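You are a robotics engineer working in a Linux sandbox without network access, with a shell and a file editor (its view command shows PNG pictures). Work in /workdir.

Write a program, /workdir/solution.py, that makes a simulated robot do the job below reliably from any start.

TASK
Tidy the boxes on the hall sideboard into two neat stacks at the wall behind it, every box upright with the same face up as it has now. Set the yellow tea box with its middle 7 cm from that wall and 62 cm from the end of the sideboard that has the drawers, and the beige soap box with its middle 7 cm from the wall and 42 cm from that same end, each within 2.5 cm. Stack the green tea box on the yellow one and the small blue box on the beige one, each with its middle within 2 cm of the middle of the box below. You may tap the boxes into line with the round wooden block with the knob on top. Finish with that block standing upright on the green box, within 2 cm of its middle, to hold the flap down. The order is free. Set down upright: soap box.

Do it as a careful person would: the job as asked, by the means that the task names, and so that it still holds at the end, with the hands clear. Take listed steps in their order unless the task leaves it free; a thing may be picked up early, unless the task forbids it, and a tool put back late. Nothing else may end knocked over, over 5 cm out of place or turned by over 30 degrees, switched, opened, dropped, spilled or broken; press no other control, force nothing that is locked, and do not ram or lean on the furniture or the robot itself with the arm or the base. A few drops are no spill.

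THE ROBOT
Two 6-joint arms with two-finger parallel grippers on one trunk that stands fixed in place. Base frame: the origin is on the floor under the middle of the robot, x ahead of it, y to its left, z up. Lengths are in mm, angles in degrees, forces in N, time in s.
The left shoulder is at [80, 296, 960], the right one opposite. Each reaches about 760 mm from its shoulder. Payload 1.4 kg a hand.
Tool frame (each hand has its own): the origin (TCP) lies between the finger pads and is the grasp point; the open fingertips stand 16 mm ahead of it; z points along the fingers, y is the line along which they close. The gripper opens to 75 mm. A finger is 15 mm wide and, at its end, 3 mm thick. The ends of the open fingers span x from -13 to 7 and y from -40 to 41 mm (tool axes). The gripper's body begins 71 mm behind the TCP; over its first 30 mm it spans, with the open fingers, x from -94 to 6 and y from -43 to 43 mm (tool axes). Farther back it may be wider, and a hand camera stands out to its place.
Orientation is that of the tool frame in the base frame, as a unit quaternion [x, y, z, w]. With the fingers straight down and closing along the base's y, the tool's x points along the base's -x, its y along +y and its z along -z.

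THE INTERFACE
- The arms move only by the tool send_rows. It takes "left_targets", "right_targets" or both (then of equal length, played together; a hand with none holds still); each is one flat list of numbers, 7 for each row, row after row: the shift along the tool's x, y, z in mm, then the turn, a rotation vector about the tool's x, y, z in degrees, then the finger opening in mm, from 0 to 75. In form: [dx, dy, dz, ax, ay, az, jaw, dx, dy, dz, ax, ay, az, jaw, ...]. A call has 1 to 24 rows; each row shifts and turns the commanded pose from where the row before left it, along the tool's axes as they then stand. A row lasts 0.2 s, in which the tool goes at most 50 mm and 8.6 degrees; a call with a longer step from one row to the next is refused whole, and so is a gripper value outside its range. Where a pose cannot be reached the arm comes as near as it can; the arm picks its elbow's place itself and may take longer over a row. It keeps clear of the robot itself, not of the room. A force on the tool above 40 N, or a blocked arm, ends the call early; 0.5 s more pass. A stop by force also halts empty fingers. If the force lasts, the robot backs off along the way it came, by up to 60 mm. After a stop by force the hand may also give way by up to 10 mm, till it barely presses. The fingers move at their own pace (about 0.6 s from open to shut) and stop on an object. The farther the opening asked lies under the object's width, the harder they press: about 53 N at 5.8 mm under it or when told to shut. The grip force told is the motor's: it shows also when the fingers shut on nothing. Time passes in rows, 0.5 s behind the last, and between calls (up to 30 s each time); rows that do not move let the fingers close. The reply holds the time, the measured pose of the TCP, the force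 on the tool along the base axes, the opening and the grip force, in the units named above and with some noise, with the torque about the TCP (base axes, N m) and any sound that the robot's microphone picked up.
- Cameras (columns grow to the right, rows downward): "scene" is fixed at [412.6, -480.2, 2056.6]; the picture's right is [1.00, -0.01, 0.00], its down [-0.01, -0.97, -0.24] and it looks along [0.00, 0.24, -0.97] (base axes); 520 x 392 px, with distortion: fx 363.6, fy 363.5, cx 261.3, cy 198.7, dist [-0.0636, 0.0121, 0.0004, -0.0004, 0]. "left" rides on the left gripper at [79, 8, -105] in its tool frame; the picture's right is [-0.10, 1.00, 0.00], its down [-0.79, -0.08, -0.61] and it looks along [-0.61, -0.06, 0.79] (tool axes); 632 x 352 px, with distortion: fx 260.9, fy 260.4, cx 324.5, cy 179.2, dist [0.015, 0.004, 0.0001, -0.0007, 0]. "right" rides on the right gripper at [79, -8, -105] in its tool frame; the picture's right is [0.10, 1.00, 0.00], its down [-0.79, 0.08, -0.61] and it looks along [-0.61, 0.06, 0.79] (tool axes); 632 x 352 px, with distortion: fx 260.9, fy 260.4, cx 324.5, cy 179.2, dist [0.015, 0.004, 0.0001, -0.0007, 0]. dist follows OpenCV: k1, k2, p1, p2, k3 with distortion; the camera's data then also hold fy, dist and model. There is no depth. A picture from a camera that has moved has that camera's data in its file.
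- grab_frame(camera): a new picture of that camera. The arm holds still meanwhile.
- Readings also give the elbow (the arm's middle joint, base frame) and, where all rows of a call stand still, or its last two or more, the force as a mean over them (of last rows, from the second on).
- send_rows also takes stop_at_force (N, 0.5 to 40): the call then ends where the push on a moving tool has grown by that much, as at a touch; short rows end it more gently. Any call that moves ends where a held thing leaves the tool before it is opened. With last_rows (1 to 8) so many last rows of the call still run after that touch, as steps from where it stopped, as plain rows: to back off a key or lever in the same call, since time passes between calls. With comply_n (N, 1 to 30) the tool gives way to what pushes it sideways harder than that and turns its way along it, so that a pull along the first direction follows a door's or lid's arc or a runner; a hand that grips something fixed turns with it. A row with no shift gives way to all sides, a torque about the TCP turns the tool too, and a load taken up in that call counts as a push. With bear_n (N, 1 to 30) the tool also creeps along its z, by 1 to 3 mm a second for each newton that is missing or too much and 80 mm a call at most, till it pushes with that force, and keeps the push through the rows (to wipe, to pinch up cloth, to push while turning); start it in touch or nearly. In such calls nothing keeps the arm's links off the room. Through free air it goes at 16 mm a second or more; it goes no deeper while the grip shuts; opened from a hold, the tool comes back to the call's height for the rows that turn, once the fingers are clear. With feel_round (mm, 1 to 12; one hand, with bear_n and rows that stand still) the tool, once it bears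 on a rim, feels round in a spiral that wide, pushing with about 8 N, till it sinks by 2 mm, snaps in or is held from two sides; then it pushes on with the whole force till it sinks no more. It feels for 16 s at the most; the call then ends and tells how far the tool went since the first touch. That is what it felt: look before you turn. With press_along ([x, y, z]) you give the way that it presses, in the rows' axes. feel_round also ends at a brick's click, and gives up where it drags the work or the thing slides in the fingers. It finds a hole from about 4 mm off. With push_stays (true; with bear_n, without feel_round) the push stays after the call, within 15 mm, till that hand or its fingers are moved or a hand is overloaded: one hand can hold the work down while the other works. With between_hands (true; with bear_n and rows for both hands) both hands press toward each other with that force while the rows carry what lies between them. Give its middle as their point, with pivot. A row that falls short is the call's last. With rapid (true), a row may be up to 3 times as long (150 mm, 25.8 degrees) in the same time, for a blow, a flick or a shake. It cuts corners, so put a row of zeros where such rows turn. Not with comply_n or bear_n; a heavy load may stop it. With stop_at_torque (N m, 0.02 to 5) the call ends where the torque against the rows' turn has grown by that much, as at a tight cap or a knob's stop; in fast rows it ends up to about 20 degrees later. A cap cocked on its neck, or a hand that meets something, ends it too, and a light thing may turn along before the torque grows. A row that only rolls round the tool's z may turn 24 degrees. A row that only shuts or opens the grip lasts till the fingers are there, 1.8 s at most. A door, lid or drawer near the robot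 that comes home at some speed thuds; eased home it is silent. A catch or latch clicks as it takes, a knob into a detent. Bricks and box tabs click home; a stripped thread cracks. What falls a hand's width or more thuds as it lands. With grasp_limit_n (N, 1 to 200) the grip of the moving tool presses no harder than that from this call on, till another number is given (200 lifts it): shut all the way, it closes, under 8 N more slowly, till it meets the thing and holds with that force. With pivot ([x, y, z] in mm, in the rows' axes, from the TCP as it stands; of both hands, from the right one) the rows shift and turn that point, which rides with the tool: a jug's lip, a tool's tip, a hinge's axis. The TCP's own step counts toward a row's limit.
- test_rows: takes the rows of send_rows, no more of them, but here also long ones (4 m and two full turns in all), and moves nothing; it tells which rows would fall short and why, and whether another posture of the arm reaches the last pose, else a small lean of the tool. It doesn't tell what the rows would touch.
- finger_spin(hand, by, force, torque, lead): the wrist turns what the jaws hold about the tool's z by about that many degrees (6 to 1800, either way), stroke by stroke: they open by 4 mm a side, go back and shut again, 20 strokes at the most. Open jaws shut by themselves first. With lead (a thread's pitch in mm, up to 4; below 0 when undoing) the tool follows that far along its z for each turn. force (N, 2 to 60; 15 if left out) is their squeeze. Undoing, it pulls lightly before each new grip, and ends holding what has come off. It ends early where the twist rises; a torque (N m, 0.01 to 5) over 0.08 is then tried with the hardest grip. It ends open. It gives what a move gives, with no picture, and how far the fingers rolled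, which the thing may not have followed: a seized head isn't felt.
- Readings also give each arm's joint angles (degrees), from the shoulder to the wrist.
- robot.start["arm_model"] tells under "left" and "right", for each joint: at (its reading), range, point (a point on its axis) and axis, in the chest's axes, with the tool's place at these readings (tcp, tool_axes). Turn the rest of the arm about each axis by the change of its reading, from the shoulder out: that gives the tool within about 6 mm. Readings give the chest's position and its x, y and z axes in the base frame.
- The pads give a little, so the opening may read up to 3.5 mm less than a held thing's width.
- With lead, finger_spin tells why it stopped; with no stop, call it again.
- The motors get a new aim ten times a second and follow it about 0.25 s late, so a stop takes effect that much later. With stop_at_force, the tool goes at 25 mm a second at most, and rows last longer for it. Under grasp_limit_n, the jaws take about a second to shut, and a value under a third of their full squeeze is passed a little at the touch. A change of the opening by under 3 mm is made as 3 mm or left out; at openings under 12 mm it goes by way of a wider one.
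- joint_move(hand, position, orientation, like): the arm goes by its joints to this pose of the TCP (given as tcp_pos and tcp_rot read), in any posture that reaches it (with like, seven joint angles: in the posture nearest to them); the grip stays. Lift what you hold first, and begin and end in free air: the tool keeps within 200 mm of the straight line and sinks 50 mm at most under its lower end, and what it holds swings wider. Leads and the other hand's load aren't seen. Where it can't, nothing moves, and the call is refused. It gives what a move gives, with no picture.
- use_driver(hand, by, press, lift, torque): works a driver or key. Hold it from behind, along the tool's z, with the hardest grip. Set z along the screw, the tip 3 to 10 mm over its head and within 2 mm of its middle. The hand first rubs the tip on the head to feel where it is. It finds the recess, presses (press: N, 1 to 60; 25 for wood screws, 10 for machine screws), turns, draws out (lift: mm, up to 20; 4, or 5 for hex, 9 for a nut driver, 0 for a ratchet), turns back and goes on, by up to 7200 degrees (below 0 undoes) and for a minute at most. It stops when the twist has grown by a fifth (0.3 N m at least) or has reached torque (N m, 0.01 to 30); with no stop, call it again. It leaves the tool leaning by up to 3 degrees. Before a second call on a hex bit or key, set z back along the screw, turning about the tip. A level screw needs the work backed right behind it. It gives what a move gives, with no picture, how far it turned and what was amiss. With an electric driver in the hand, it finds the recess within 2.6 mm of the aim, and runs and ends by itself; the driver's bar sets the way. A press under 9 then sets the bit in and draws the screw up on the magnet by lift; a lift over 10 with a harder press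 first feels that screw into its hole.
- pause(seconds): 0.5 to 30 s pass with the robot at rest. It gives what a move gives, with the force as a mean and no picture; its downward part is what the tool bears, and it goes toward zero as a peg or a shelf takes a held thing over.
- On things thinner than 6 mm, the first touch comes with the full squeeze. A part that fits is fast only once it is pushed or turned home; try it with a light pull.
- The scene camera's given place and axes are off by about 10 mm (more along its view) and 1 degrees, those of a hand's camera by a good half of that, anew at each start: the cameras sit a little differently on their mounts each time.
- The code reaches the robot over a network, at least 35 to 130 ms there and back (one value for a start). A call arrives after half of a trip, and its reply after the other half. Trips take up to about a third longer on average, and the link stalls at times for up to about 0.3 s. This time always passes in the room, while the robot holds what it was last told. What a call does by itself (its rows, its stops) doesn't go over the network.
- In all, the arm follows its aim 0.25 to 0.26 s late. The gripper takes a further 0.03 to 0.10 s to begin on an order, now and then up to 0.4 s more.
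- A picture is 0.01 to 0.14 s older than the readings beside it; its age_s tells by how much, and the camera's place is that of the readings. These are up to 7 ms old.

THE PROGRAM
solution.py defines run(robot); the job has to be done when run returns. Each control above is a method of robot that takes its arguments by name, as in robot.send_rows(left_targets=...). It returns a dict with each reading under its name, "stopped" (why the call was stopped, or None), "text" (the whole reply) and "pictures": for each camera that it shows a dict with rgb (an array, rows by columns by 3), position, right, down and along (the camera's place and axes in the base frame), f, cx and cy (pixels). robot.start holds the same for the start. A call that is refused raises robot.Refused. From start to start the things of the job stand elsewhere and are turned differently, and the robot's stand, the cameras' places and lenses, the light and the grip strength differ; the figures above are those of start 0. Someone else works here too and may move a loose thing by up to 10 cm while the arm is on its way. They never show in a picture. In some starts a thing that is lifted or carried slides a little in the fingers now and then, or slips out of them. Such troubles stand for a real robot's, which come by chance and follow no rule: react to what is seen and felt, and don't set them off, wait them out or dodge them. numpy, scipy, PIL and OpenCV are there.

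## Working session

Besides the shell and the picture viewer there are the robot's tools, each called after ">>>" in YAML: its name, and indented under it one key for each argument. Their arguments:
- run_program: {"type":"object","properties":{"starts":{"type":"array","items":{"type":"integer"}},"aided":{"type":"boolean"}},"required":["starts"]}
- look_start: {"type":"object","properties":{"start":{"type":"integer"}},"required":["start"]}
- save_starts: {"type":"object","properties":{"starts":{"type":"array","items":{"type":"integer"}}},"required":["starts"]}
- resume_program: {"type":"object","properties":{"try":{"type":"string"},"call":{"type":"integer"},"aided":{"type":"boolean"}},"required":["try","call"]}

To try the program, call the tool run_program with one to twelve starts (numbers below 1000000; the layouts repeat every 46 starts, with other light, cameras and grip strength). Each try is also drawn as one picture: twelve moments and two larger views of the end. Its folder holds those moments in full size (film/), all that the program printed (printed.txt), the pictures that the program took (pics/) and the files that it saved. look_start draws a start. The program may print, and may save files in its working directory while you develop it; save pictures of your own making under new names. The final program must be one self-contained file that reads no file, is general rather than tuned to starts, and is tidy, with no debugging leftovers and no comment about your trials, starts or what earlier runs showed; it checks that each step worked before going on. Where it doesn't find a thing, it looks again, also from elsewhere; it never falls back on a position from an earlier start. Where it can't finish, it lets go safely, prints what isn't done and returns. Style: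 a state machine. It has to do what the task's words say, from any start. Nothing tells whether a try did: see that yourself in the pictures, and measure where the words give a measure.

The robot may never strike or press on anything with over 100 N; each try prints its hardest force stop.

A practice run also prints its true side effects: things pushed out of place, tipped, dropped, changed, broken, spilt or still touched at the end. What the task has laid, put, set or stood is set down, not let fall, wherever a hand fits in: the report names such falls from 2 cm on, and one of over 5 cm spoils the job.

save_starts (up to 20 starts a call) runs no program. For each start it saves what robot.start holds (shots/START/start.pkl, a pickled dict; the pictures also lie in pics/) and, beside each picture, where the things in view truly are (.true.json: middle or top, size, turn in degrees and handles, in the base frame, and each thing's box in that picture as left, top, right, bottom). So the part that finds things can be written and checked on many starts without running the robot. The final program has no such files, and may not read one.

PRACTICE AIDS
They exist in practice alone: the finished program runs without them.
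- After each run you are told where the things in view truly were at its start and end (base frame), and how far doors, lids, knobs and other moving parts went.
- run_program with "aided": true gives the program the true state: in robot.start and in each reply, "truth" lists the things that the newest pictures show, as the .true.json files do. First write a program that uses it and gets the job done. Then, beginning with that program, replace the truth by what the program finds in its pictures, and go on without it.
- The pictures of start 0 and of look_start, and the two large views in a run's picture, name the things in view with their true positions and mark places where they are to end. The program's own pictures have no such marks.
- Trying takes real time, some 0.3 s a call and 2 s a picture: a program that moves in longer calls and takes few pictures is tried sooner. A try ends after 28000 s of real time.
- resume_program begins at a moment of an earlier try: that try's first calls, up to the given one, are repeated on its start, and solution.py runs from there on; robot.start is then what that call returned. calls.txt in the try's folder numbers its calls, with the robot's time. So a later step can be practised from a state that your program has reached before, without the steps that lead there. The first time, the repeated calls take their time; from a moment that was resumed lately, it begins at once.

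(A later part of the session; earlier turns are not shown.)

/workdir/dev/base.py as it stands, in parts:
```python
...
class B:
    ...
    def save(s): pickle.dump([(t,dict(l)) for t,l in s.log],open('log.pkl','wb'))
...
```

```bash
cd /workdir; cat summ.py; python summ.py | head -50; cat cam0.py; cat t5.py | head -60; cat shots/0/pics/000_scene.true.json | head -80
```

```text
import json,pickle,numpy as np
for s in range(40):
    d=pickle.load(open(f'shots/{s}/start.pkl','rb'))
    t=json.load(open(f'shots/{s}/pics/000_scene.true.json'))['things']
    o=f'{s:2d} '
    for th in t:
        n=th['name']
        if n=='hall sideboard': sb=th
    o+=f"SB {sb['top']} {sb['size']} {sb['yaw']} "
    dr=[th for th in t if 'drawer' in th['name']]
    o+=f"dr {[th['centre'][1] for th in dr]} L{d['left_tcp_pos']} R{d['right_tcp_pos']} ch{d['chest position']} cam{d['pictures']['scene']['position'].tolist()}\n     "
    for th in t:
        if 'size' in th and 'centre' in th and 'moth' not in th['name']:
            o+=f"{th['name'][:8]} {[int(x) for x in th['centre']]} {[int(x) for x in th['size']]} {th['yaw']:.0f} | "
    print(o)
 0 SB [530.0, -150.0, 890.0] [340.0, 1000.0] -180.0 dr [150.0, 150.0] L[297.7, 243.9, 884.1] R[292.8, -377.7, 884.4] ch[-0.1, -0.1, 960.0] cam[412.6, -480.2, 2056.6]
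     camomile [458, -328, 926] [120, 62, 72] -180 | mint tea [455, -202, 926] [120, 62, 72] -180 | laundry  [585, -21, 920] [92, 42, 60] -90 | dye box [462, 111, 940] [66, 26, 100] -90 | grater p [424, -102, 941] [58, 58, 102] 11 | 
 1 SB [530.0, 100.0, 890.0] [340.0, 1000.0] -180.0 dr [400.0, 400.0] L[292.8, 377.5, 884.8] R[296.1, -242.8, 884.3] ch[-0.0, -0.1, 960.0] cam[452.7, 371.4, 2075.5]
     camomile [463, -68, 926] [120, 62, 72] -180 | mint tea [464, 39, 926] [120, 62, 72] -180 | laundry  [568, 265, 920] [92, 42, 60] -90 | dye box [454, 349, 940] [66, 26, 100] -90 | grater p [360, 231, 941] [58, 58, 102] 31 | 
 2 SB [530.0, -100.0, 890.0] [340.0, 1000.0] -180.0 dr [200.0] L[288.8, 377.2, 889.4] R[292.6, -378.2, 884.5] ch[-0.0, 0.1, 959.9] cam[79.2, -289.3, 2045.2]
     camomile [456, -260, 926] [120, 62, 72] -180 | mint tea [483, -181, 926] [120, 62, 72] -180 | laundry  [405, 147, 920] [92, 42, 60] -90 | dye box [468, 181, 940] [66, 26, 100] -90 | grater p [397, -88, 941] [58, 58, 102] -150 | 
 3 SB [530.0, -100.0, 890.0] [340.0, 1000.0] -180.0 dr [200.0, 200.0] L[300.3, 243.8, 884.7] R[284.5, -568.9, 884.4] ch[-0.1, 0.1, 960.0] cam[342.9, -398.7, 2059.8]
     camomile [475, -276, 926] [120, 62, 72] -180 | mint tea [468, -194, 926] [120, 62, 72] -180 | laundry  [506, 22, 920] [92, 42, 60] -90 | dye box [466, 165, 940] [66, 26, 100] -90 | grater p [429, -95, 941] [58, 58, 102] 158 | 
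 4 SB [530.0, 0.0, 890.0] [340.0, 1000.0] -180.0 dr [300.0, 300.0] L[299.8, 246.5, 884.9] R[296.3, -246.8, 884.4] ch[-0.1, 0.0, 960.1] cam[623.1, -137.7, 2090.6]
     camomile [467, -172, 926] [120, 62, 72] -180 | mint tea [451, -74, 926] [120, 62, 72] -180 | laundry  [519, 272, 920] [92, 42, 60] -90 | dye box [455, 261, 940] [66, 26, 100] -90 | grater p [367, 131, 941] [58, 58, 102] 58 | 
 5 SB [530.0, 100.0, 890.0] [340.0, 1000.0] -180.0 dr [400.0, 400.0] L[291.9, 377.7, 886.2] R[299.9, -246.0, 884.4] ch[0.1, 0.2, 959.9] cam[412.3, -163.9, 2092.5]
     camomile [459, -133, 926] [120, 62, 72] -180 | mint tea [477, -9, 926] [120, 62, 72] -180 | laundry  [390, 254, 920] [92, 42, 60] -90 | dye box [478, 380, 940] [66, 26, 100] -90 | grater p [430, 99, 941] [58, 58, 102] -16 | 
 6 SB [530.0, 0.0, 890.0] [340.0, 1000.0] -180.0 dr [300.0, 300.0] L[299.9, 243.0, 884.7] R[298.9, -246.3, 884.3] ch[-0.1, 0.0, 960.0] cam[488.5, -145.8, 2103.2]
     camomile [484, -178, 926] [120, 62, 72] -180 | mint tea [452, -69, 926] [120, 62, 72] -180 | laundry  [530, 181, 920] [92, 42, 60] -90 | dye box [468, 267, 940] [66, 26, 100] -90 | grater p [544, 80, 941] [58, 58, 102] 148 | 
 7 SB [530.0, 0.0, 890.0] [340.0, 1000.0] -180.0 dr [300.0, 300.0] L[298.3, 246.6, 885.7] R[296.7, -244.6, 885.0] ch[-0.1, 0.2, 960.0] cam[304.0, 174.0, 2081.9]
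     camomile [482, -200, 926] [120, 62, 72] -180 | mint tea [475, 25, 926] [120, 62, 72] -180 | laundry  [527, 185, 920] [92, 42, 60] -90 | dye box [480, 256, 940] [66, 26, 100] -90 | grater p [365, -63, 941] [58, 58, 102] -176 | 
 8 SB [530.0, 0.0, 890.0] [340.0, 1000.0] -180.0 dr [300.0, 300.0] L[303.1, 247.8, 886.9] R[300.4, -246.4, 884.3] ch[0.1, -0.2, 959.7] cam[559.5, 254.1, 2073.9]
     camomile [470, -208, 926] [120, 62, 72] -180 | mint tea [488, -84, 926] [120, 62, 72] -180 | laundry  [567, 215, 920] [92, 42, 60] -90 | dye box [488, 249, 940] [66, 26, 100] -90 | grater p [439, 10, 941] [58, 58, 102] 46 | 
 9 SB [530.0, 0.0, 890.0] [340.0, 1000.0] -180.0 dr [300.0, 300.0] L[299.4, 245.7, 884.7] R[296.9, -244.8, 884.3] ch[-0.0, 0.1, 959.9] cam[523.8, -45.2, 2108.4]
     camomile [479, -204, 926] [120, 62, 72] -180 | mint tea [467, -63, 926] [120, 62, 72] -180 | laundry  [473, 31, 920] [92, 42, 60] -90 | dye box [486, 235, 940] [66, 26, 100] -90 | grater p [551, 58, 941] [58, 58, 102] 59 | 
10 SB [530.0, -50.0, 890.0] [340.0, 1000.0] -180.0 dr [250.0, 250.0] L[292.9, 377.6, 885.6] R[292.7, -378.5, 884.7] ch[0.0, 0.1, 959.8] cam[70.0, 91.2, 2057.5]
     camomile [451, -263, 926] [120, 62, 72] -180 | mint tea [459, -130, 926] [120, 62, 72] -180 | laundry  [391, 181, 920] [92, 42, 60] -90 | dye box [460, 208, 940] [66, 26, 100] -90 | grater p [401, -24, 941] [58, 58, 102] -87 | 
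11 SB [530.0, 0.0, 890.0] [340.0, 1000.0] -180.0 dr [300.0, 300.0] L[299.3, 245.8, 885.1] R[299.6, -244.0, 884.2] ch[-0.1, 0.0, 960.2] cam[475.2, -95.1, 2105.3]
     camomile [480, -201, 926] [120, 62, 72] -180 | mint tea [477, -90, 926] [120, 62, 72] -180 | laundry  [584, 179, 920] [92, 42, 60] -90 | dye box [475, 264, 940] [66, 26, 100] -90 | grater p [548, 15, 941] [58, 58, 102] 117 | 
12 SB [530.0, -100.0, 890.0] [340.0, 1000.0] -180.0 dr [200.0, 200.0] L[298.6, 245.3, 884.2] R[246.0, -481.7, 884.4] ch[0.2, -0.1, 960.0] cam[568.6, -323.7, 2080.5]
     camomile [475, -260, 926] [120, 62, 72] -180 | mint tea [482, -158, 926] [120, 62, 72] -180 | laundry  [530, 164, 920] [92, 42, 60] -90 | dye box [462, 169, 940] [66, 26, 100] -90 | grater p [491, -30, 941] [58, 58, 102] -144 | 
13 SB [530.0, -100.0, 890.0] [340.0, 1000.0] -180.0 dr [200.0, 200.0] L[299.0, 245.9, 885.3] R[287.1, -565.4, 886.4] ch[0.1, 0.0, 960.0] cam[390.7, -298.3, 2095.5]
     camomile [469, -259, 926] [120, 62, 72] -180 | mint tea [470, -180, 926] [120, 62, 72] -180 | laundry  [439, 51, 920] [92, 42, 60] -90 | dye box [462, 168, 940] [66, 26, 100] -90 | grater p [405, -91, 941] [58, 58, 102] 38 | 
14 SB [530.0, -100.0, 890.0] [340.0, 1000.0] -180.0 dr [300.0, 300.0] L[298.8, 246.3, 884.0] R[298.9, -242.1, 884.1] ch[0.1, 0.0, 960.0] cam[374.5, 66.0, 2104.6]
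     camomile [470, -173, 926] [120, 62, 72] -180 | mint tea [485, -96, 926] [120, 62, 72] -180 | laundry  [561, 159, 920] [92, 42, 60] -90 | dye box [478, 262, 940] [66, 26, 100] -90 | grater p [531, 9, 941] [58, 58, 102] 51 | 
15 SB [530.0, 0.0, 890.0] [340.0, 1000.0] -180.0 dr [300.0, 300.0] L[297.7, 244.3, 884.7] R[299.9, -246.3, 884.5] ch[-0.0, 0.0, 960.0] cam[174.5, -301.5, 2027.3]
     camomile [479, -156, 926] [120, 62, 72] -180 | mint tea [457, -67, 926] [120, 62, 72] -180 | laundry  [556, 177, 920] [92, 42, 60] -90 | dye box [476, 279, 940] [66, 26, 100] -90 | grater p [356, 126, 941] [58, 58, 102] -5 | 
16 SB [530.0, 0.0, 890.0] [340.0, 1000.0] -180.0 dr [300.0, 300.0] L[300.7, 246.2, 884.5] R[299.6, -246.4, 884.3] ch[-0.1, 0.0, 959.9] cam[523.9, 230.9, 2083.9]
     camomile [459, -216, 926] [120, 62, 72] -180 | mint tea [485, -78, 926] [120, 62, 72] -180 | laundry  [567, 76, 920] [92, 42, 60] -90 | dye box [477, 262, 940] [66, 26, 100] -90 | grater p [430, -2, 941] [58, 58, 102] 92 | 
17 SB [530.0, -100.0, 890.0] [340.0, 1000.0] -180.0 dr [200.0, 200.0] L[298.5, 244.7, 884.7] R[292.4, -377.8, 884.4] ch[0.1, 0.1, 960.0] cam[255.3, -300.2, 2073.6]
     camomile [488, -273, 926] [120, 62, 72] -180 | mint tea [457, -182, 926] [120, 62, 72] -180 | laundry  [541, 142, 920] [92, 42, 60] -90 | dye box [475, 144, 940] [66, 26, 100] -90 | grater p [412, -84, 941] [58, 58, 102] 173 | 
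18 SB [530.0, 100.0, 890.0] [340.0, 1000.0] -180.0 dr [400.0, 400.0] L[302.8, 247.7, 885.8] R[299.0, -244.3, 884.2] ch[0.0, -0.0, 960.0] cam[430.6, 18.7, 2109.7]
     camomile [454, -87, 926] [120, 62, 72] -180 | mint tea [462, 46, 926] [120, 62, 72] -180 | laundry  [523, 173, 920] [92, 42, 60] -90 | dye box [451, 377, 940] [66, 26, 100] -90 | grater p [370, 139, 941] [58, 58, 102] 52 | 
19 SB [530.0, -100.0, 890.0] [340.0, 1000.0] -180.0 dr [200.0, 200.0] L[299.6, 245.6, 884.6] R[282.2, -568.3, 886.0] ch[0.0, 0.0, 960.0] cam[318.4, -187.0, 2098.1]
     camomile [466, -275, 926] [120, 62, 72] -180 | mint tea [465, -178, 926] [120, 62, 72] -180 | laundry  [528, -75, 920] [92, 42, 60] -90 | dye box [462, 173, 940] [66, 26, 100] -90 | grater p [456, 39, 941] [58, 58, 102] 6 | 
20 SB [530.0, 0.0, 890.0] [340.0, 1000.0] -180.0 dr [300.0, 300.0] L[299.9, 243.8, 885.0] R[298.8, -244.7, 884.2] ch[0.0, 0.1, 960.0] cam[613.5, -2.8, 2098.3]
     camomile [478, -207, 926] [120, 62, 72] -180 | mint tea [488, -44, 926] [120, 62, 72] -180 | laundry  [569, 181, 920] [92, 42, 60] -90 | dye box [475, 264, 940] [66, 26, 100] -90 | grater p [368, 99, 941] [58, 58, 102] 37 | 
21 SB [530.0, 0.0, 890.0] [340.0, 1000.0] -180.0 dr [300.0, 300.0] L[301.1, 244.8, 885.1] R[300.2, -245.9, 884.2] ch[-0.2, -0.0, 960.0] cam[402.4, -328.3, 2056.1]
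     camomile [481, -218, 926] [120, 62, 72] -180 | mint tea [466, -50, 926] [120, 62, 72] -180 | laundry  [593, 146, 920] [92, 42, 60] -90 | dye box [485, 249, 940] [66, 26, 100] -90 | grater p [440, 48, 941] [58, 58, 102] -26 | 
22 SB [530.0, 0.0, 890.0] [340.0, 1000.0] -180.0 dr [400.0, 400.0] L[297.4, 244.5, 885.9] R[299.4, -245.3, 884.3] ch[0.1, 0.1, 960.0] cam[141.6, -74.2, 2047.0]
     camomile [468, -136, 926] [120, 62, 72] -180 | mint tea [459, 65, 926] [120, 62, 72] -180 | laundry  [576, 240, 920] [92, 42, 60] -90 | dye box [457, 345, 940] [66, 26, 100] -90 | grater p [353, 127, 941] [58, 58, 102] -87 | 
23 SB [530.0, 0.0, 890.0] [340.0, 1000.0] -180.0 dr [300.0, 300.0] L[303.4, 247.1, 886.2] R[299.5, -244.8, 884.1] ch[-0.0, 0.1, 959.9] cam[394.9, -411.0, 2020.4]
     camomile [477, -228, 926] [120, 62, 72] -180 | mint tea [478, -105, 926] [120, 62, 72] -180 | laundry  [520, 248, 920] [92, 42, 60] -90 | dye box [470, 240, 940] [66, 26, 100] -90 | grater p [369, -89, 941] [58, 58, 102] -10 | 
24 SB [580.0, -100.0, 890.0] [340.0, 1000.0] -180.0 dr [200.0] L[306.9, 301.0, 885.0] R[306.9, -299.7, 884.4] ch[-0.0, 0.0, 960.0] cam[607.8, -6.5, 2116.0]
     camomile [509, -263, 926] [120, 62, 72] -180 | mint tea [505, -173, 926] [120, 62, 72] -180 | laundry  [432, 87, 920] [92, 42, 60] -90 | dye box [503, 142, 940] [66, 26, 100] -90 | grater p [566, -55, 941] [58, 58, 102] -159 | 
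import numpy as np,cv2,pickle,json,itertools
from scipy.spatial.transform import Rotation as Ro
from scipy.optimize import least_squares
from kin import *
np.set_printoptions(precision=1,suppress=True,linewidth=170)
def campose(p):
    R=np.array([p['right'],p['down'],p['along']]).T;u,_,v=np.linalg.svd(R);return u@v,np.array(p['position'],float)
def proj(p,R,C,X):
    c=(X-C)@R;x=c[...,0]/c[...,2];y=c[...,1]/c[...,2];k1,k2,p1,p2,k3=p['dist'];r=x*x+y*y;g=1+k1*r+k2*r*r
    return np.stack([p['f']*(x*g+2*p1*x*y+p2*(r+2*x*x))+p['cx'],p['fy']*(y*g+p1*(r+2*y*y)+2*p2*x*y)+p['cy']],-1)
SG=np.array(list(itertools.product([-.5,.5],repeat=3)))
def corners(t): return np.array(t['centre'])+(SG*t['size'])@rz(t['yaw']).T
def fit(p,things,sp=20,sr=5):
    R0,C0=campose(p);H,W=p['rgb'].shape[:2]
    T=[t for t in things if 'box' in t and t['name'].split()[0] in('camomile','mint','laundry','dye')]
    def res(x):
        R=Ro.from_rotvec(np.radians(x[3:])).as_matrix()@R0;C=C0+x[:3];o=[]
        for t in T:
            u=proj(p,R,C,corners(t));b=np.array(t['box'])
            if b[0]>0 and b[1]>0 and b[2]<W and b[3]<H: o+=list((np.r_[u.min(0),u.max(0)]-b)/.4)
        return np.r_[o,x[:3]/sp,x[3:]/sr]
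    s=least_squares(res,np.zeros(6),loss='soft_l1');x=s.x
    return x,s.fun[:-6]*.4,Ro.from_rotvec(np.radians(x[3:])).as_matrix()@R0,C0+x[:3]
if __name__=='__main__':
    log=pickle.load(open('runs/004_start4/log.pkl','rb'))
    for tag,L in log:
        for c,p in L.get('pictures',{}).items():
            tr=L['truth']
            if tag=='start': print(type(tr),str(tr)[:300]);continue
            th=tr[c] if isinstance(tr,dict) and c in tr else tr
            if isinstance(th,dict): th=th['things']
            x,r,_,_=fit(p,th);print(c,p['position'],x,len(r),r)
from t3 import *
log=pickle.load(open('runs/005_start8/log.pkl','rb'));tr=log[0][1]['truth']
out=pickle.load(open('runs/005_start8/fit.pkl','rb'))
c=[t for t in tr if t['name'][:4]=='grat'][0]['centre']
P=Body([lathe([(27,0),(29,2),(29,50),(26,55),(22,56)]),lathe([(12.5,56),(12.5,84)]),lathe([(12.5,82),(16,87),(17,93),(15,99),(10,102)])],frame([c[0],c[1],890]))
ims=[]
for o in out:
    v=View(o[9]);u=v.project(np.array([c[0],c[1],945.]),o[8])
    if 80<u[0]<550 and 40<u[1]<250 and len(ims)<8:
        im=np.pad(draw(v,o[8],[P],scale=3),((300,300),(300,300),(0,0)));a,b=(u*3).astype(int)+300;ims.append(im[b-260:b+260,a-200:a+200])
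while len(ims)%4: ims.append(ims[0]*0)
Image.fromarray(np.vstack([np.hstack(ims[i:i+4]) for i in range(0,len(ims),4)])).save('pics/a.png')
{"time_s": 0.0, "things": [{"name": "camomile box", "centre": [458.0, -328.0, 926.0], "size": [120.0, 62.0, 72.0], "yaw": -180.0, "tilt": 0, "foot_top_z": [890.0, 962.0], "box": [254, 224, 294, 248]}, {"name": "hall sideboard", "top": [530.0, -150.0, 890.0], "size": [340.0, 1000.0], "yaw": -180.0}, {"name": "mint tea box", "centre": [455.0, -202.0, 926.0], "size": [120.0, 62.0, 72.0], "yaw": -180.0, "tilt": 0, "foot_top_z": [890.0, 962.0], "box": [252, 184, 291, 209]}, {"name": "laundry soap bar", "centre": [585.0, -21.0, 920.0], "size": [92.0, 42.0, 60.0], "yaw": -90.0, "tilt": 0, "foot_top_z": [890.0, 950.0], "box": [301, 127, 317, 159]}, {"name": "dye box", "centre": [462.0, 111.0, 940.0], "size": [66.0, 26.0, 100.0], "yaw": -90.0, "tilt": 0, "foot_top_z": [890.0, 990.0], "box": [266, 89, 275, 121]}, {"name": "grater pusher", "centre": [424.0, -102.0, 941.0], "size": [58.0, 58.0, 102.0], "yaw": 11.0, "tilt": 0, "foot_top_z": [890.0, 992.0], "handles": [[424.0, -102.0, 970.0]], "box": [252, 157, 270, 179]}, {"name": "hall bulb drawer", "centre": [465.0, 150.0, 731.0], "handles": [[320.0, 150.0, 752.0]], "moves": "slides", "axis": [-1.0, 0.0, 0.0], "now": 0.0, "shut_open": [0.0, 210.0]}, {"name": "moth paper box", "centre": [423.0, -409.0, 560.0], "size": [80.0, 28.0, 120.0], "yaw": -92.0, "tilt": 0, "foot_top_z": [500.0, 620.0]}, {"name": "moth paper box", "centre": [482.0, -404.0, 560.0], "size": [80.0, 28.0, 120.0], "yaw": -91.0, "tilt": 0, "foot_top_z": [500.0, 620.0]}, {"name": "hall cupboard left door", "centre": [356.0, -252.0, 482.0], "handles": [[320.0, -372.0, 762.0]], "moves": "turns", "axis": [0.0, 0.0, -1.0], "pivot": [349.0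, -106.0, 100.0], "now": 0.0, "shut_open": [0.0, 105.0]}, {"name": "hall linen drawer", "centre": [465.0, 150.0, 498.0], "handles": [[320.0, 150.0, 520.0]], "moves": "slides", "axis": [-1.0, 0.0, 0.0], "now": 0.0, "shut_open": [0.0, 210.0]}, {"name": "hall cupboard right door", "centre": [356.0, -552.0, 482.0], "handles": [[320.0, -432.0, 762.0]], "moves": "turns", "axis": [0.0, 0.0, 1.0], "pivot": [349.0, -698.0, 100.0], "now": 0.0, "shut_open": [0.0, 105.0]}]}
```

View /workdir/start0/pics/000_scene.png

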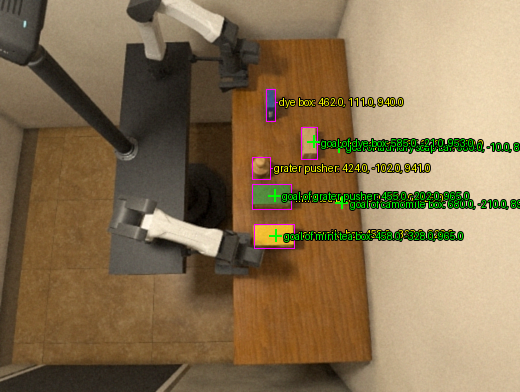

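```bash
cd /workdir; cat t6.py | head -50; cat mos.py; ls runs runs/005_start8 runs/005_start8/pics | head -70; sed -n 1,60p runs/006_start11/out.txt | cut -c1-200
```

```text
from t3 import *
log=pickle.load(open('runs/005_start6/log.pkl','rb'));prev=None
for tag,L in log:
    g=[t for t in L.get('truth',[]) if t['name'][:4]=='grat']
    if 'clock' in L: last=L
    if g and (prev is None or g[0]['centre']!=prev): print('CHANGE',g[0]['centre'],last['clock']);prev=g[0]['centre']
    if 'clock' in L and 14<L['clock']<50 : print(L['clock'],int(np.linalg.norm(np.array(L['left_tcp_pos'])-[544,80,941])),end=' | ')
print()
# fingertips over the starts
res={'left':[],'right':[]}
for s in range(40):
    d=pickle.load(open(f'shots/{s}/start.pkl','rb'))
    for h in res:
        p=d['pictures'][h];v=View(p);T=frame(d[h+'_tcp_pos'],Rotation.from_quat(d[h+'_tcp_rot']).as_matrix());M=inv(T)@v.pose
        hsv=cv2.cvtColor(cv2.GaussianBlur(p['rgb'],(0,0),.7),cv2.COLOR_RGB2HSV);m=cv2.morphologyEx((hsv[...,1]<120).astype(np.uint8),cv2.MORPH_OPEN,np.ones((3,3)))
        pts=[]
        for y in(-39,39):
            u=v.project(np.array([4,y,14.]),M);a,b=u.astype(int);x0=a-45;sub=m[b-45:b+70,x0:a+45];n,lab,st,_=cv2.connectedComponentsWithStats(sub)
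            k=1+st[1:,4].argmax();yy,xx=np.nonzero(lab==k);t=yy<yy.min()+5;q=np.array([xx[t].mean()+x0,yy[t].mean()+b-45]);pts.append(np.r_[q-u,yy.min()>0])
        if pts[0][2] and pts[1][2]: res[h].append(np.r_[pts[0][:2],pts[1][:2]])
        if s==0: print(h,M.round(3).tolist())
for h,r in res.items():
    r=np.array(r);print(h,len(r),np.median(r,0),r.std(0),'sep',np.median(r[:,2]-r[:,0]),(r[:,2]-r[:,0]).std(),'roll',(r[:,3]-r[:,1]).std(),abs(r).max(0))
import sys
from PIL import Image
def mos(files,out,cols=3,scale=1):
    ims=[Image.open(f).convert('RGB') for f in files]
    w=int(max(i.width for i in ims)*scale);h=int(max(i.height for i in ims)*scale)
    M=Image.new('RGB',(w*cols,h*((len(ims)+cols-1)//cols)))
    for k,i in enumerate(ims): M.paste(i.resize((int(i.width*scale),int(i.height*scale)),Image.LANCZOS),((k%cols)*w,(k//cols)*h))
    M.save(out)
if __name__=='__main__': mos(sys.argv[4:],sys.argv[1],int(sys.argv[2]),float(sys.argv[3]))
runs:
003_start14
004_start4
005_start11
005_start6
005_start8
006_start11

runs/005_start8:
calls.txt
film
film.png
fit.pkl
log.pkl
pics
printed.txt
solution.py

runs/005_start8/pics:
000_left.json
000_left.png
000_right.json
000_right.png
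000_scene.json
000_scene.png
003_left.json
003_left.png
007_left.json
007_left.png
010_left.json
010_left.png
013_left.json
013_left.png
018_right.json
018_right.png
022_right.json
022_right.png
025_right.json
025_right.png
028_right.json
028_right.png
031_scene.json
031_scene.png
033_left.json
033_left.png
035_left.json
035_left.png
038_left.json
038_left.png
040_left.json
040_left.png
042_left.json
042_left.png
045_left.json
045_left.png
047_left.json
047_left.png
049_left.json
049_left.png
052_left.json
052_left.png
054_left.json
054_left.png
056_left.json
056_left.png
059_left.json
059_left.png
061_left.json
061_left.png
063_left.json
 left t 1.2 cmd [ 299.3  245.8 1000. ] err [ 0.4 -0.2 -5.1] rot [ 0.1  0.8 -0.1] F [-0.4, 0.9, -2.6] w 74.9 0.0 None []
 left t 3.1 cmd [ 330.  330. 1130.] err [-0.2 -0.7 -2.4] rot [-0.3  1.1  0.2] F [-2.1, -2.5, -5.8] w 74.9 0.0 None []
 right t 4.3 cmd [ 299.6 -244.  1000. ] err [ 1.1 -0.2 -5. ] rot [-0.1  0.9  0. ] F [-1.5, -0.1, -3.6] w 74.9 0.0 None []
 right t 6.4 cmd [ 330. -330. 1130.] err [-0.7 -1.  -4.2] rot [ 0.1  1.1 -0.3] F [0.3, 2.4, -3.7] w 74.9 0.0 None []
 right t 8.5 cmd [ 470. -130. 1100.] err [ 0.  -1.7  5.4] rot [0.1 0.2 0.6] F [-1.8, -1.5, 1.5] w 74.9 0.1 None []
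(array([ 20.7,  31.2,  13.8, 121.2,  57.5, -65.3]), np.float64(-71.80930290349124))
(array([ 35.1,  34.7,  13.8, 119.7,  73.7, -53.3]), np.float64(-108.58774169652975))
(array([  7.9,  17.2,  61.2,  80.4,  32.4, -65.4]), np.float64(43.57867936484172))
 left t 11.7 cmd [ 420.  130. 1130.] err [-0.3  2.4  0.1] rot [0.6 0.1 0.7] F [-4.2, -0.5, -3.3] w 74.9 0.0 None []
 left t 12.5 cmd [ 352.4  158.2 1178.5] err [ 58.9 -27.  -33.6] rot [-20.   -2.6  -3.9] F [-6.1, -0.5, -5.9] w 74.9 0.0 None []
['left hand out of reach, approached as far as the arm can: row 1 (row 1: joint 4 at its end (1 is at the shoulder); short by 3.0 mm and 1.0 degrees)']
 right t 15.7 cmd [ 450.  -80. 1080.] err [ 1.6 -1.3  0.2] rot [-0.5  0.2  0.2] F [2.0, -0.2, 2.3] w 74.9 0.1 None []
 right t 16.7 cmd [ 450.  -80. 1080.] err [ 1.5 -1.2 -1. ] rot [-0.4  0.3  0.2] F [0.6, -0.1, -0.3] w 30.7 0.0 None []
 right t 17.5 cmd [ 450.  -80. 1080.] err [ 1.5 -1.2 -1. ] rot [-0.4  0.3  0.2] F [1.3, 0.8, -1.7] w 30.7 0.1 None []
 right t 22.7 cmd [ 450.  -80. 1080.] err [-0.  -2.1 -0.8] rot [ 0.6 -0.   0.2] F [-1.5, -3.6, -1.1] w 74.9 0.1 None []
 left t 25.7 cmd [ 330.  330. 1130.] err [ 70.9 -53.6 -91. ] rot [-19.7  -1.7  -4.2] F [4.4, -0.1, 3.4] w 74.9 0.2 None []
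 right t 28.7 cmd [ 520. -100. 1100.] err [ 1.  -0.2  1.5] rot [-0.2 -0.7  0. ] F [-2.3, 0.2, -1.3] w 74.9 0.0 None []
(array([ 27.7,  45.1,  48.3,  29.7, 113.7,  14.7]), np.float64(23.300736437678893))
 right t 30.5 cmd [ 640.  -60. 1050.] err [-0.7  1.8  3.6] rot [ 0.4 -0.8 -0.3] F [-11.7, -5.0, -5.2] w 74.9 0.0 None []
 right t 31.6 cmd [ 640.  -60. 1030.] err [ 0.2  1.7 -9.5] rot [-0.3  0.7 -0.3] F [12.6, 7.4, 4.6] w 74.9 0.1 None []
[0, 0, 0] right t 32.4 cmd [ 640.  -60. 1030.] err [  0.4   1.3 -10.5] rot [-0.3  0.8 -0.3] F [7.7, 3.6, 2.5] w 74.9 0.0 None []
[0, 0, -4] right t 33.1 cmd [ 640.  -60. 1026.] err [ 0.   0.9 -8.3] rot [-0.3  0.7 -0.3] F [5.2, 3.3, 2.5] w 74.9 0.0 None []
[0, 0, -4] right t 33.9 cmd [ 640.  -60. 1022.] err [ 0.2  1.2 -9. ] rot [-0.3  0.7 -0.3] F [9.0, 5.1, 3.5] w 74.9 0.1 None []
[0, 0, 4] right t 34.7 cmd [ 640.  -60. 1026.] err [ -0.1   0.8 -12. ] rot [-0.3  0.8 -0.3] F [2.8, 1.4, -1.2] w 74.9 0.0 None []
[0, 4, 0] right t 35.5 cmd [ 640.  -56. 1026.] err [ 0.8 -0.7 -3.7] rot [ 0.1 -0.  -0.1] F [-9.9, -5.4, -4.3] w 74.9 0.0 None []
[-4, 0, 0] right t 36.2 cmd [ 636.  -56. 1026.] err [ 1.5 -1.  -9.3] rot [-0.3  0.7 -0.2] F [4.6, 2.5, 0.0] w 74.9 0.1 None []
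 right t 37.8 cmd [ 560.  -60. 1100.] err [ 4.4  1.1 -2.4] rot [-0.  -0.   0.5] F [5.6, 3.9, 2.8] w 74.9 0.0 None []
(array([ 27.1,  47.2,  49.2,  26.5, 113.3,  14.4]), np.float64(24.50808060972264))
 right t 39.4 cmd [ 650.  -60. 1030.] err [-3.1 -0.1  1.3] rot [-0.1  0.3 -0.3] F [-9.6, -4.9, -4.0] w 74.9 0.0 None []
 right t 40.5 cmd [ 650.  -60. 1010.] err [-0.9  0.6 -7.6] rot [-0.4  0.9 -0.4] F [7.2, 2.8, 2.1] w 74.9 0.1 None []
[0, 0, 0] right t 41.3 cmd [ 650.  -60. 1010.] err [-1.   0.7 -7.8] rot [-0.3  0.9 -0.3] F [5.3, 3.5, 1.9] w 74.9 0.2 None []
[0, 0, -4] right t 42.0 cmd [ 650.  -60. 1006.] err [-0.2  1.1 -6.5] rot [-0.3  0.8 -0.3] F [6.1, 3.5, 1.5] w 74.9 0.0 None []
[0, 0, -4] right t 42.8 cmd [ 650.  -60. 1002.] err [-0.7  1.1 -8.9] rot [-0.5  1.  -0.3] F [-3.4, -1.4, -2.2] w 74.9 0.0 None []
[0, 0, 4] right t 43.6 cmd [ 650.  -60. 1006.] err [-0.1  1.1 -9.9] rot [-0.3  0.8 -0.3] F [-1.8, -0.6, -2.7] w 74.9 0.0 None []
[0, 4, 0] right t 44.3 cmd [ 650.  -56. 1006.] err [-0.2 -0.5 -6.5] rot [-0.2  0.5 -0.1] F [-3.6, -2.2, -1.6] w 74.9 0.1 None []
[-4, 0, 0] right t 45.1 cmd [ 646.  -56. 1006.] err [ 1.5 -0.6 -8.8] rot [-0.4  0.9 -0.1] F [7.9, 4.1, 1.6] w 74.9 0.0 None []
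 right t 46.9 cmd [ 560.  -60. 1100.] err [ 3.3 -0.6 -7.6] rot [-0.6  0.8  0.3] F [1.8, 0.5, -0.2] w 74.9 0.0 None []
(array([ 27.1,  48.3,  36.7,  20.7, 116.2,   7.1]), np.float64(10.273628406725265))
 right t 48.4 cmd [ 680.  -60. 1134.] err [-2.8 -1.3  6.4] rot [ 0.7 -0.4 -0.3] F [-4.2, -3.0, -1.2] w 74.9 0.0 None []
 right t 49.6 cmd [ 680.  -60. 1114.] err [ 0.8  0.9 -9.1] rot [-0.1  1.  -0.1] F [11.5, 5.9, 4.1] w 74.9 0.0 None []
[0, 0, 0] right t 50.4 cmd [ 680.  -60. 1114.] err [ 1.   1.  -8.7] rot [-0.1  0.8 -0.1] F [6.3, 3.1, 3.0] w 74.9 0.0 None []
[0, 0, -4] right t 51.1 cmd [ 680.  -60. 1110.] err [ 1.1  1.2 -9.9] rot [-0.3  1.1 -0.1] F [11.7, 7.1, 4.8] w 74.9 0.0 None []
[0, 0, -4] right t 51.9 cmd [ 680.  -60. 1106.] err [  1.3   1.7 -10.6] rot [-0.3  1.1 -0.1] F [6.6, 5.2, 2.3] w 74.9 0.0 None []
[0, 0, 4] right t 52.6 cmd [ 680.  -60. 1110.] err [  1.1   1.5 -10.5] rot [-0.1  1.  -0.1] F [-3.0, -1.4, -1.6] w 74.9 0.0 None []
[0, 4, 0] right t 53.4 cmd [ 680.  -56. 1110.] err [ 1.1 -1.2 -2.9] rot [0.3 0.1 0.1] F [-4.7, -1.8, -2.2] w 74.9 0.1 None []
[-4, 0, 0] right t 54.2 cmd [ 676.  -56. 1110.] err [ 3.5 -0.3 -9.1] rot [-0.1  0.7  0.1] F [10.7, 6.3, 3.2] w 74.9 0.0 None []
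 right t 55.7 cmd [ 560.  -60. 1100.] err [ 1.9 -0.2 -7.1] rot [-0.6  0.9  0.6] F [6.5, 3.1, 3.0] w 74.9 0.0 None []
(array([ 27.7,  43.1,  55.8,  18.9, 114.9,  12.5]), np.float64(34.269744868410555))
 right t 57.3 cmd [ 650.  -60. 1050.] err [-1.4  0.4  4.7] rot [-0.1 -0.7  0.1] F [-10.4, -4.3, -4.1] w 74.9 0.0 None []
 right t 58.5 cmd [ 650.  -60. 1030.] err [-1.  -0.3 -0.1] rot [-0.5  0.1  0.1] F [3.6, 2.5, 1.8] w 74.9 0.0 None []
[0, 0, 0] right t 59.2 cmd [ 650.  -60. 1030.] err [-1.  -0.3 -0.2] rot [-0.5  0.1  0.1] F [3.4, 2.0, 2.3] w 74.9 0.1 None []
[0, 0, -4] right t 60.0 cmd [ 650.  -60. 1026.] err [-0.5 -0.5  0.6] rot [-0.4  0.1  0. ] F [7.6, 4.2, 3.0] w 74.9 0.1 None []
[0, 0, -4] right t 60.8 cmd [ 650.  -60. 1022.] err [-0.3 -0.1  0.1] rot [-0.4  0.1  0. ] F [3.4, 1.7, 2.0] w 74.9 0.0 None []
[0, 0, 4] right t 61.5 cmd [ 650.  -60. 1026.] err [-0.4  0.  -3.9] rot [-0.5  0.1  0.1] F [-2.9, -0.5, -1.3] w 74.9 0.1 None []
[0, 4, 0] right t 62.3 cmd [ 650.  -56. 1026.] err [ 0.2 -1.4  2.5] rot [-0.  -0.5  0.3] F [-4.7, -2.3, -0.2] w 74.9 0.0 None []
[-4, 0, 0] right t 63.0 cmd [ 646.  -56. 1026.] err [ 2.2 -1.5 -3.7] rot [-0.3  0.2  0.2] F [4.9, 2.5, 1.4] w 74.9 0.2 None []
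 right t 64.6 cmd [ 560.  -60. 1100.] err [ 5.6  0.5 -1.3] rot [ 0.2 -0.3  0.5] F [7.5, 5.1, 2.5] w 74.9 0.0 None []
 right t 67.5 cmd [ 330. -330. 1130.] err [ 5.6 -0.2  2.5] rot [-0.5 -0.6 -0.2] F [1.6, 1.7, 3.8] w 74.9 0.0 None []
```

```bash
cd /workdir; python - <<'E'
import pickle,numpy as np
from PIL import Image
ims=[]
for s in (6,8,11):
    o=pickle.load(open(f'runs/005_start{s}/fit.pkl','rb'))
    for h in ('left','right'):
        ims.append([x for x in o if x[0]==h][0][9]['rgb'])
print({k:(v if k!='rgb' else v.shape) for k,v in o[0][9].items()})
Image.fromarray(np.vstack([np.hstack(ims[i:i+2]) for i in (0,2,4)])).save('pics/a.png')
E
```

```text
{'position': array([ 201.2,  336.3, 1148.1]), 'right': array([0.0656, 0.9958, 0.0647]), 'down': array([ 0.1416, -0.0735,  0.9871]), 'along': array([ 0.9878, -0.0555, -0.1459]), 'f': 260.9, 'cx': 324.5, 'cy': 179.2, 'fy': 260.4, 'dist': array([ 0.015 ,  0.004 ,  0.0001, -0.0007,  0.    ]), 'model': 'radial', 'age_s': 0.044, 'rgb': (352, 632, 3)}
```

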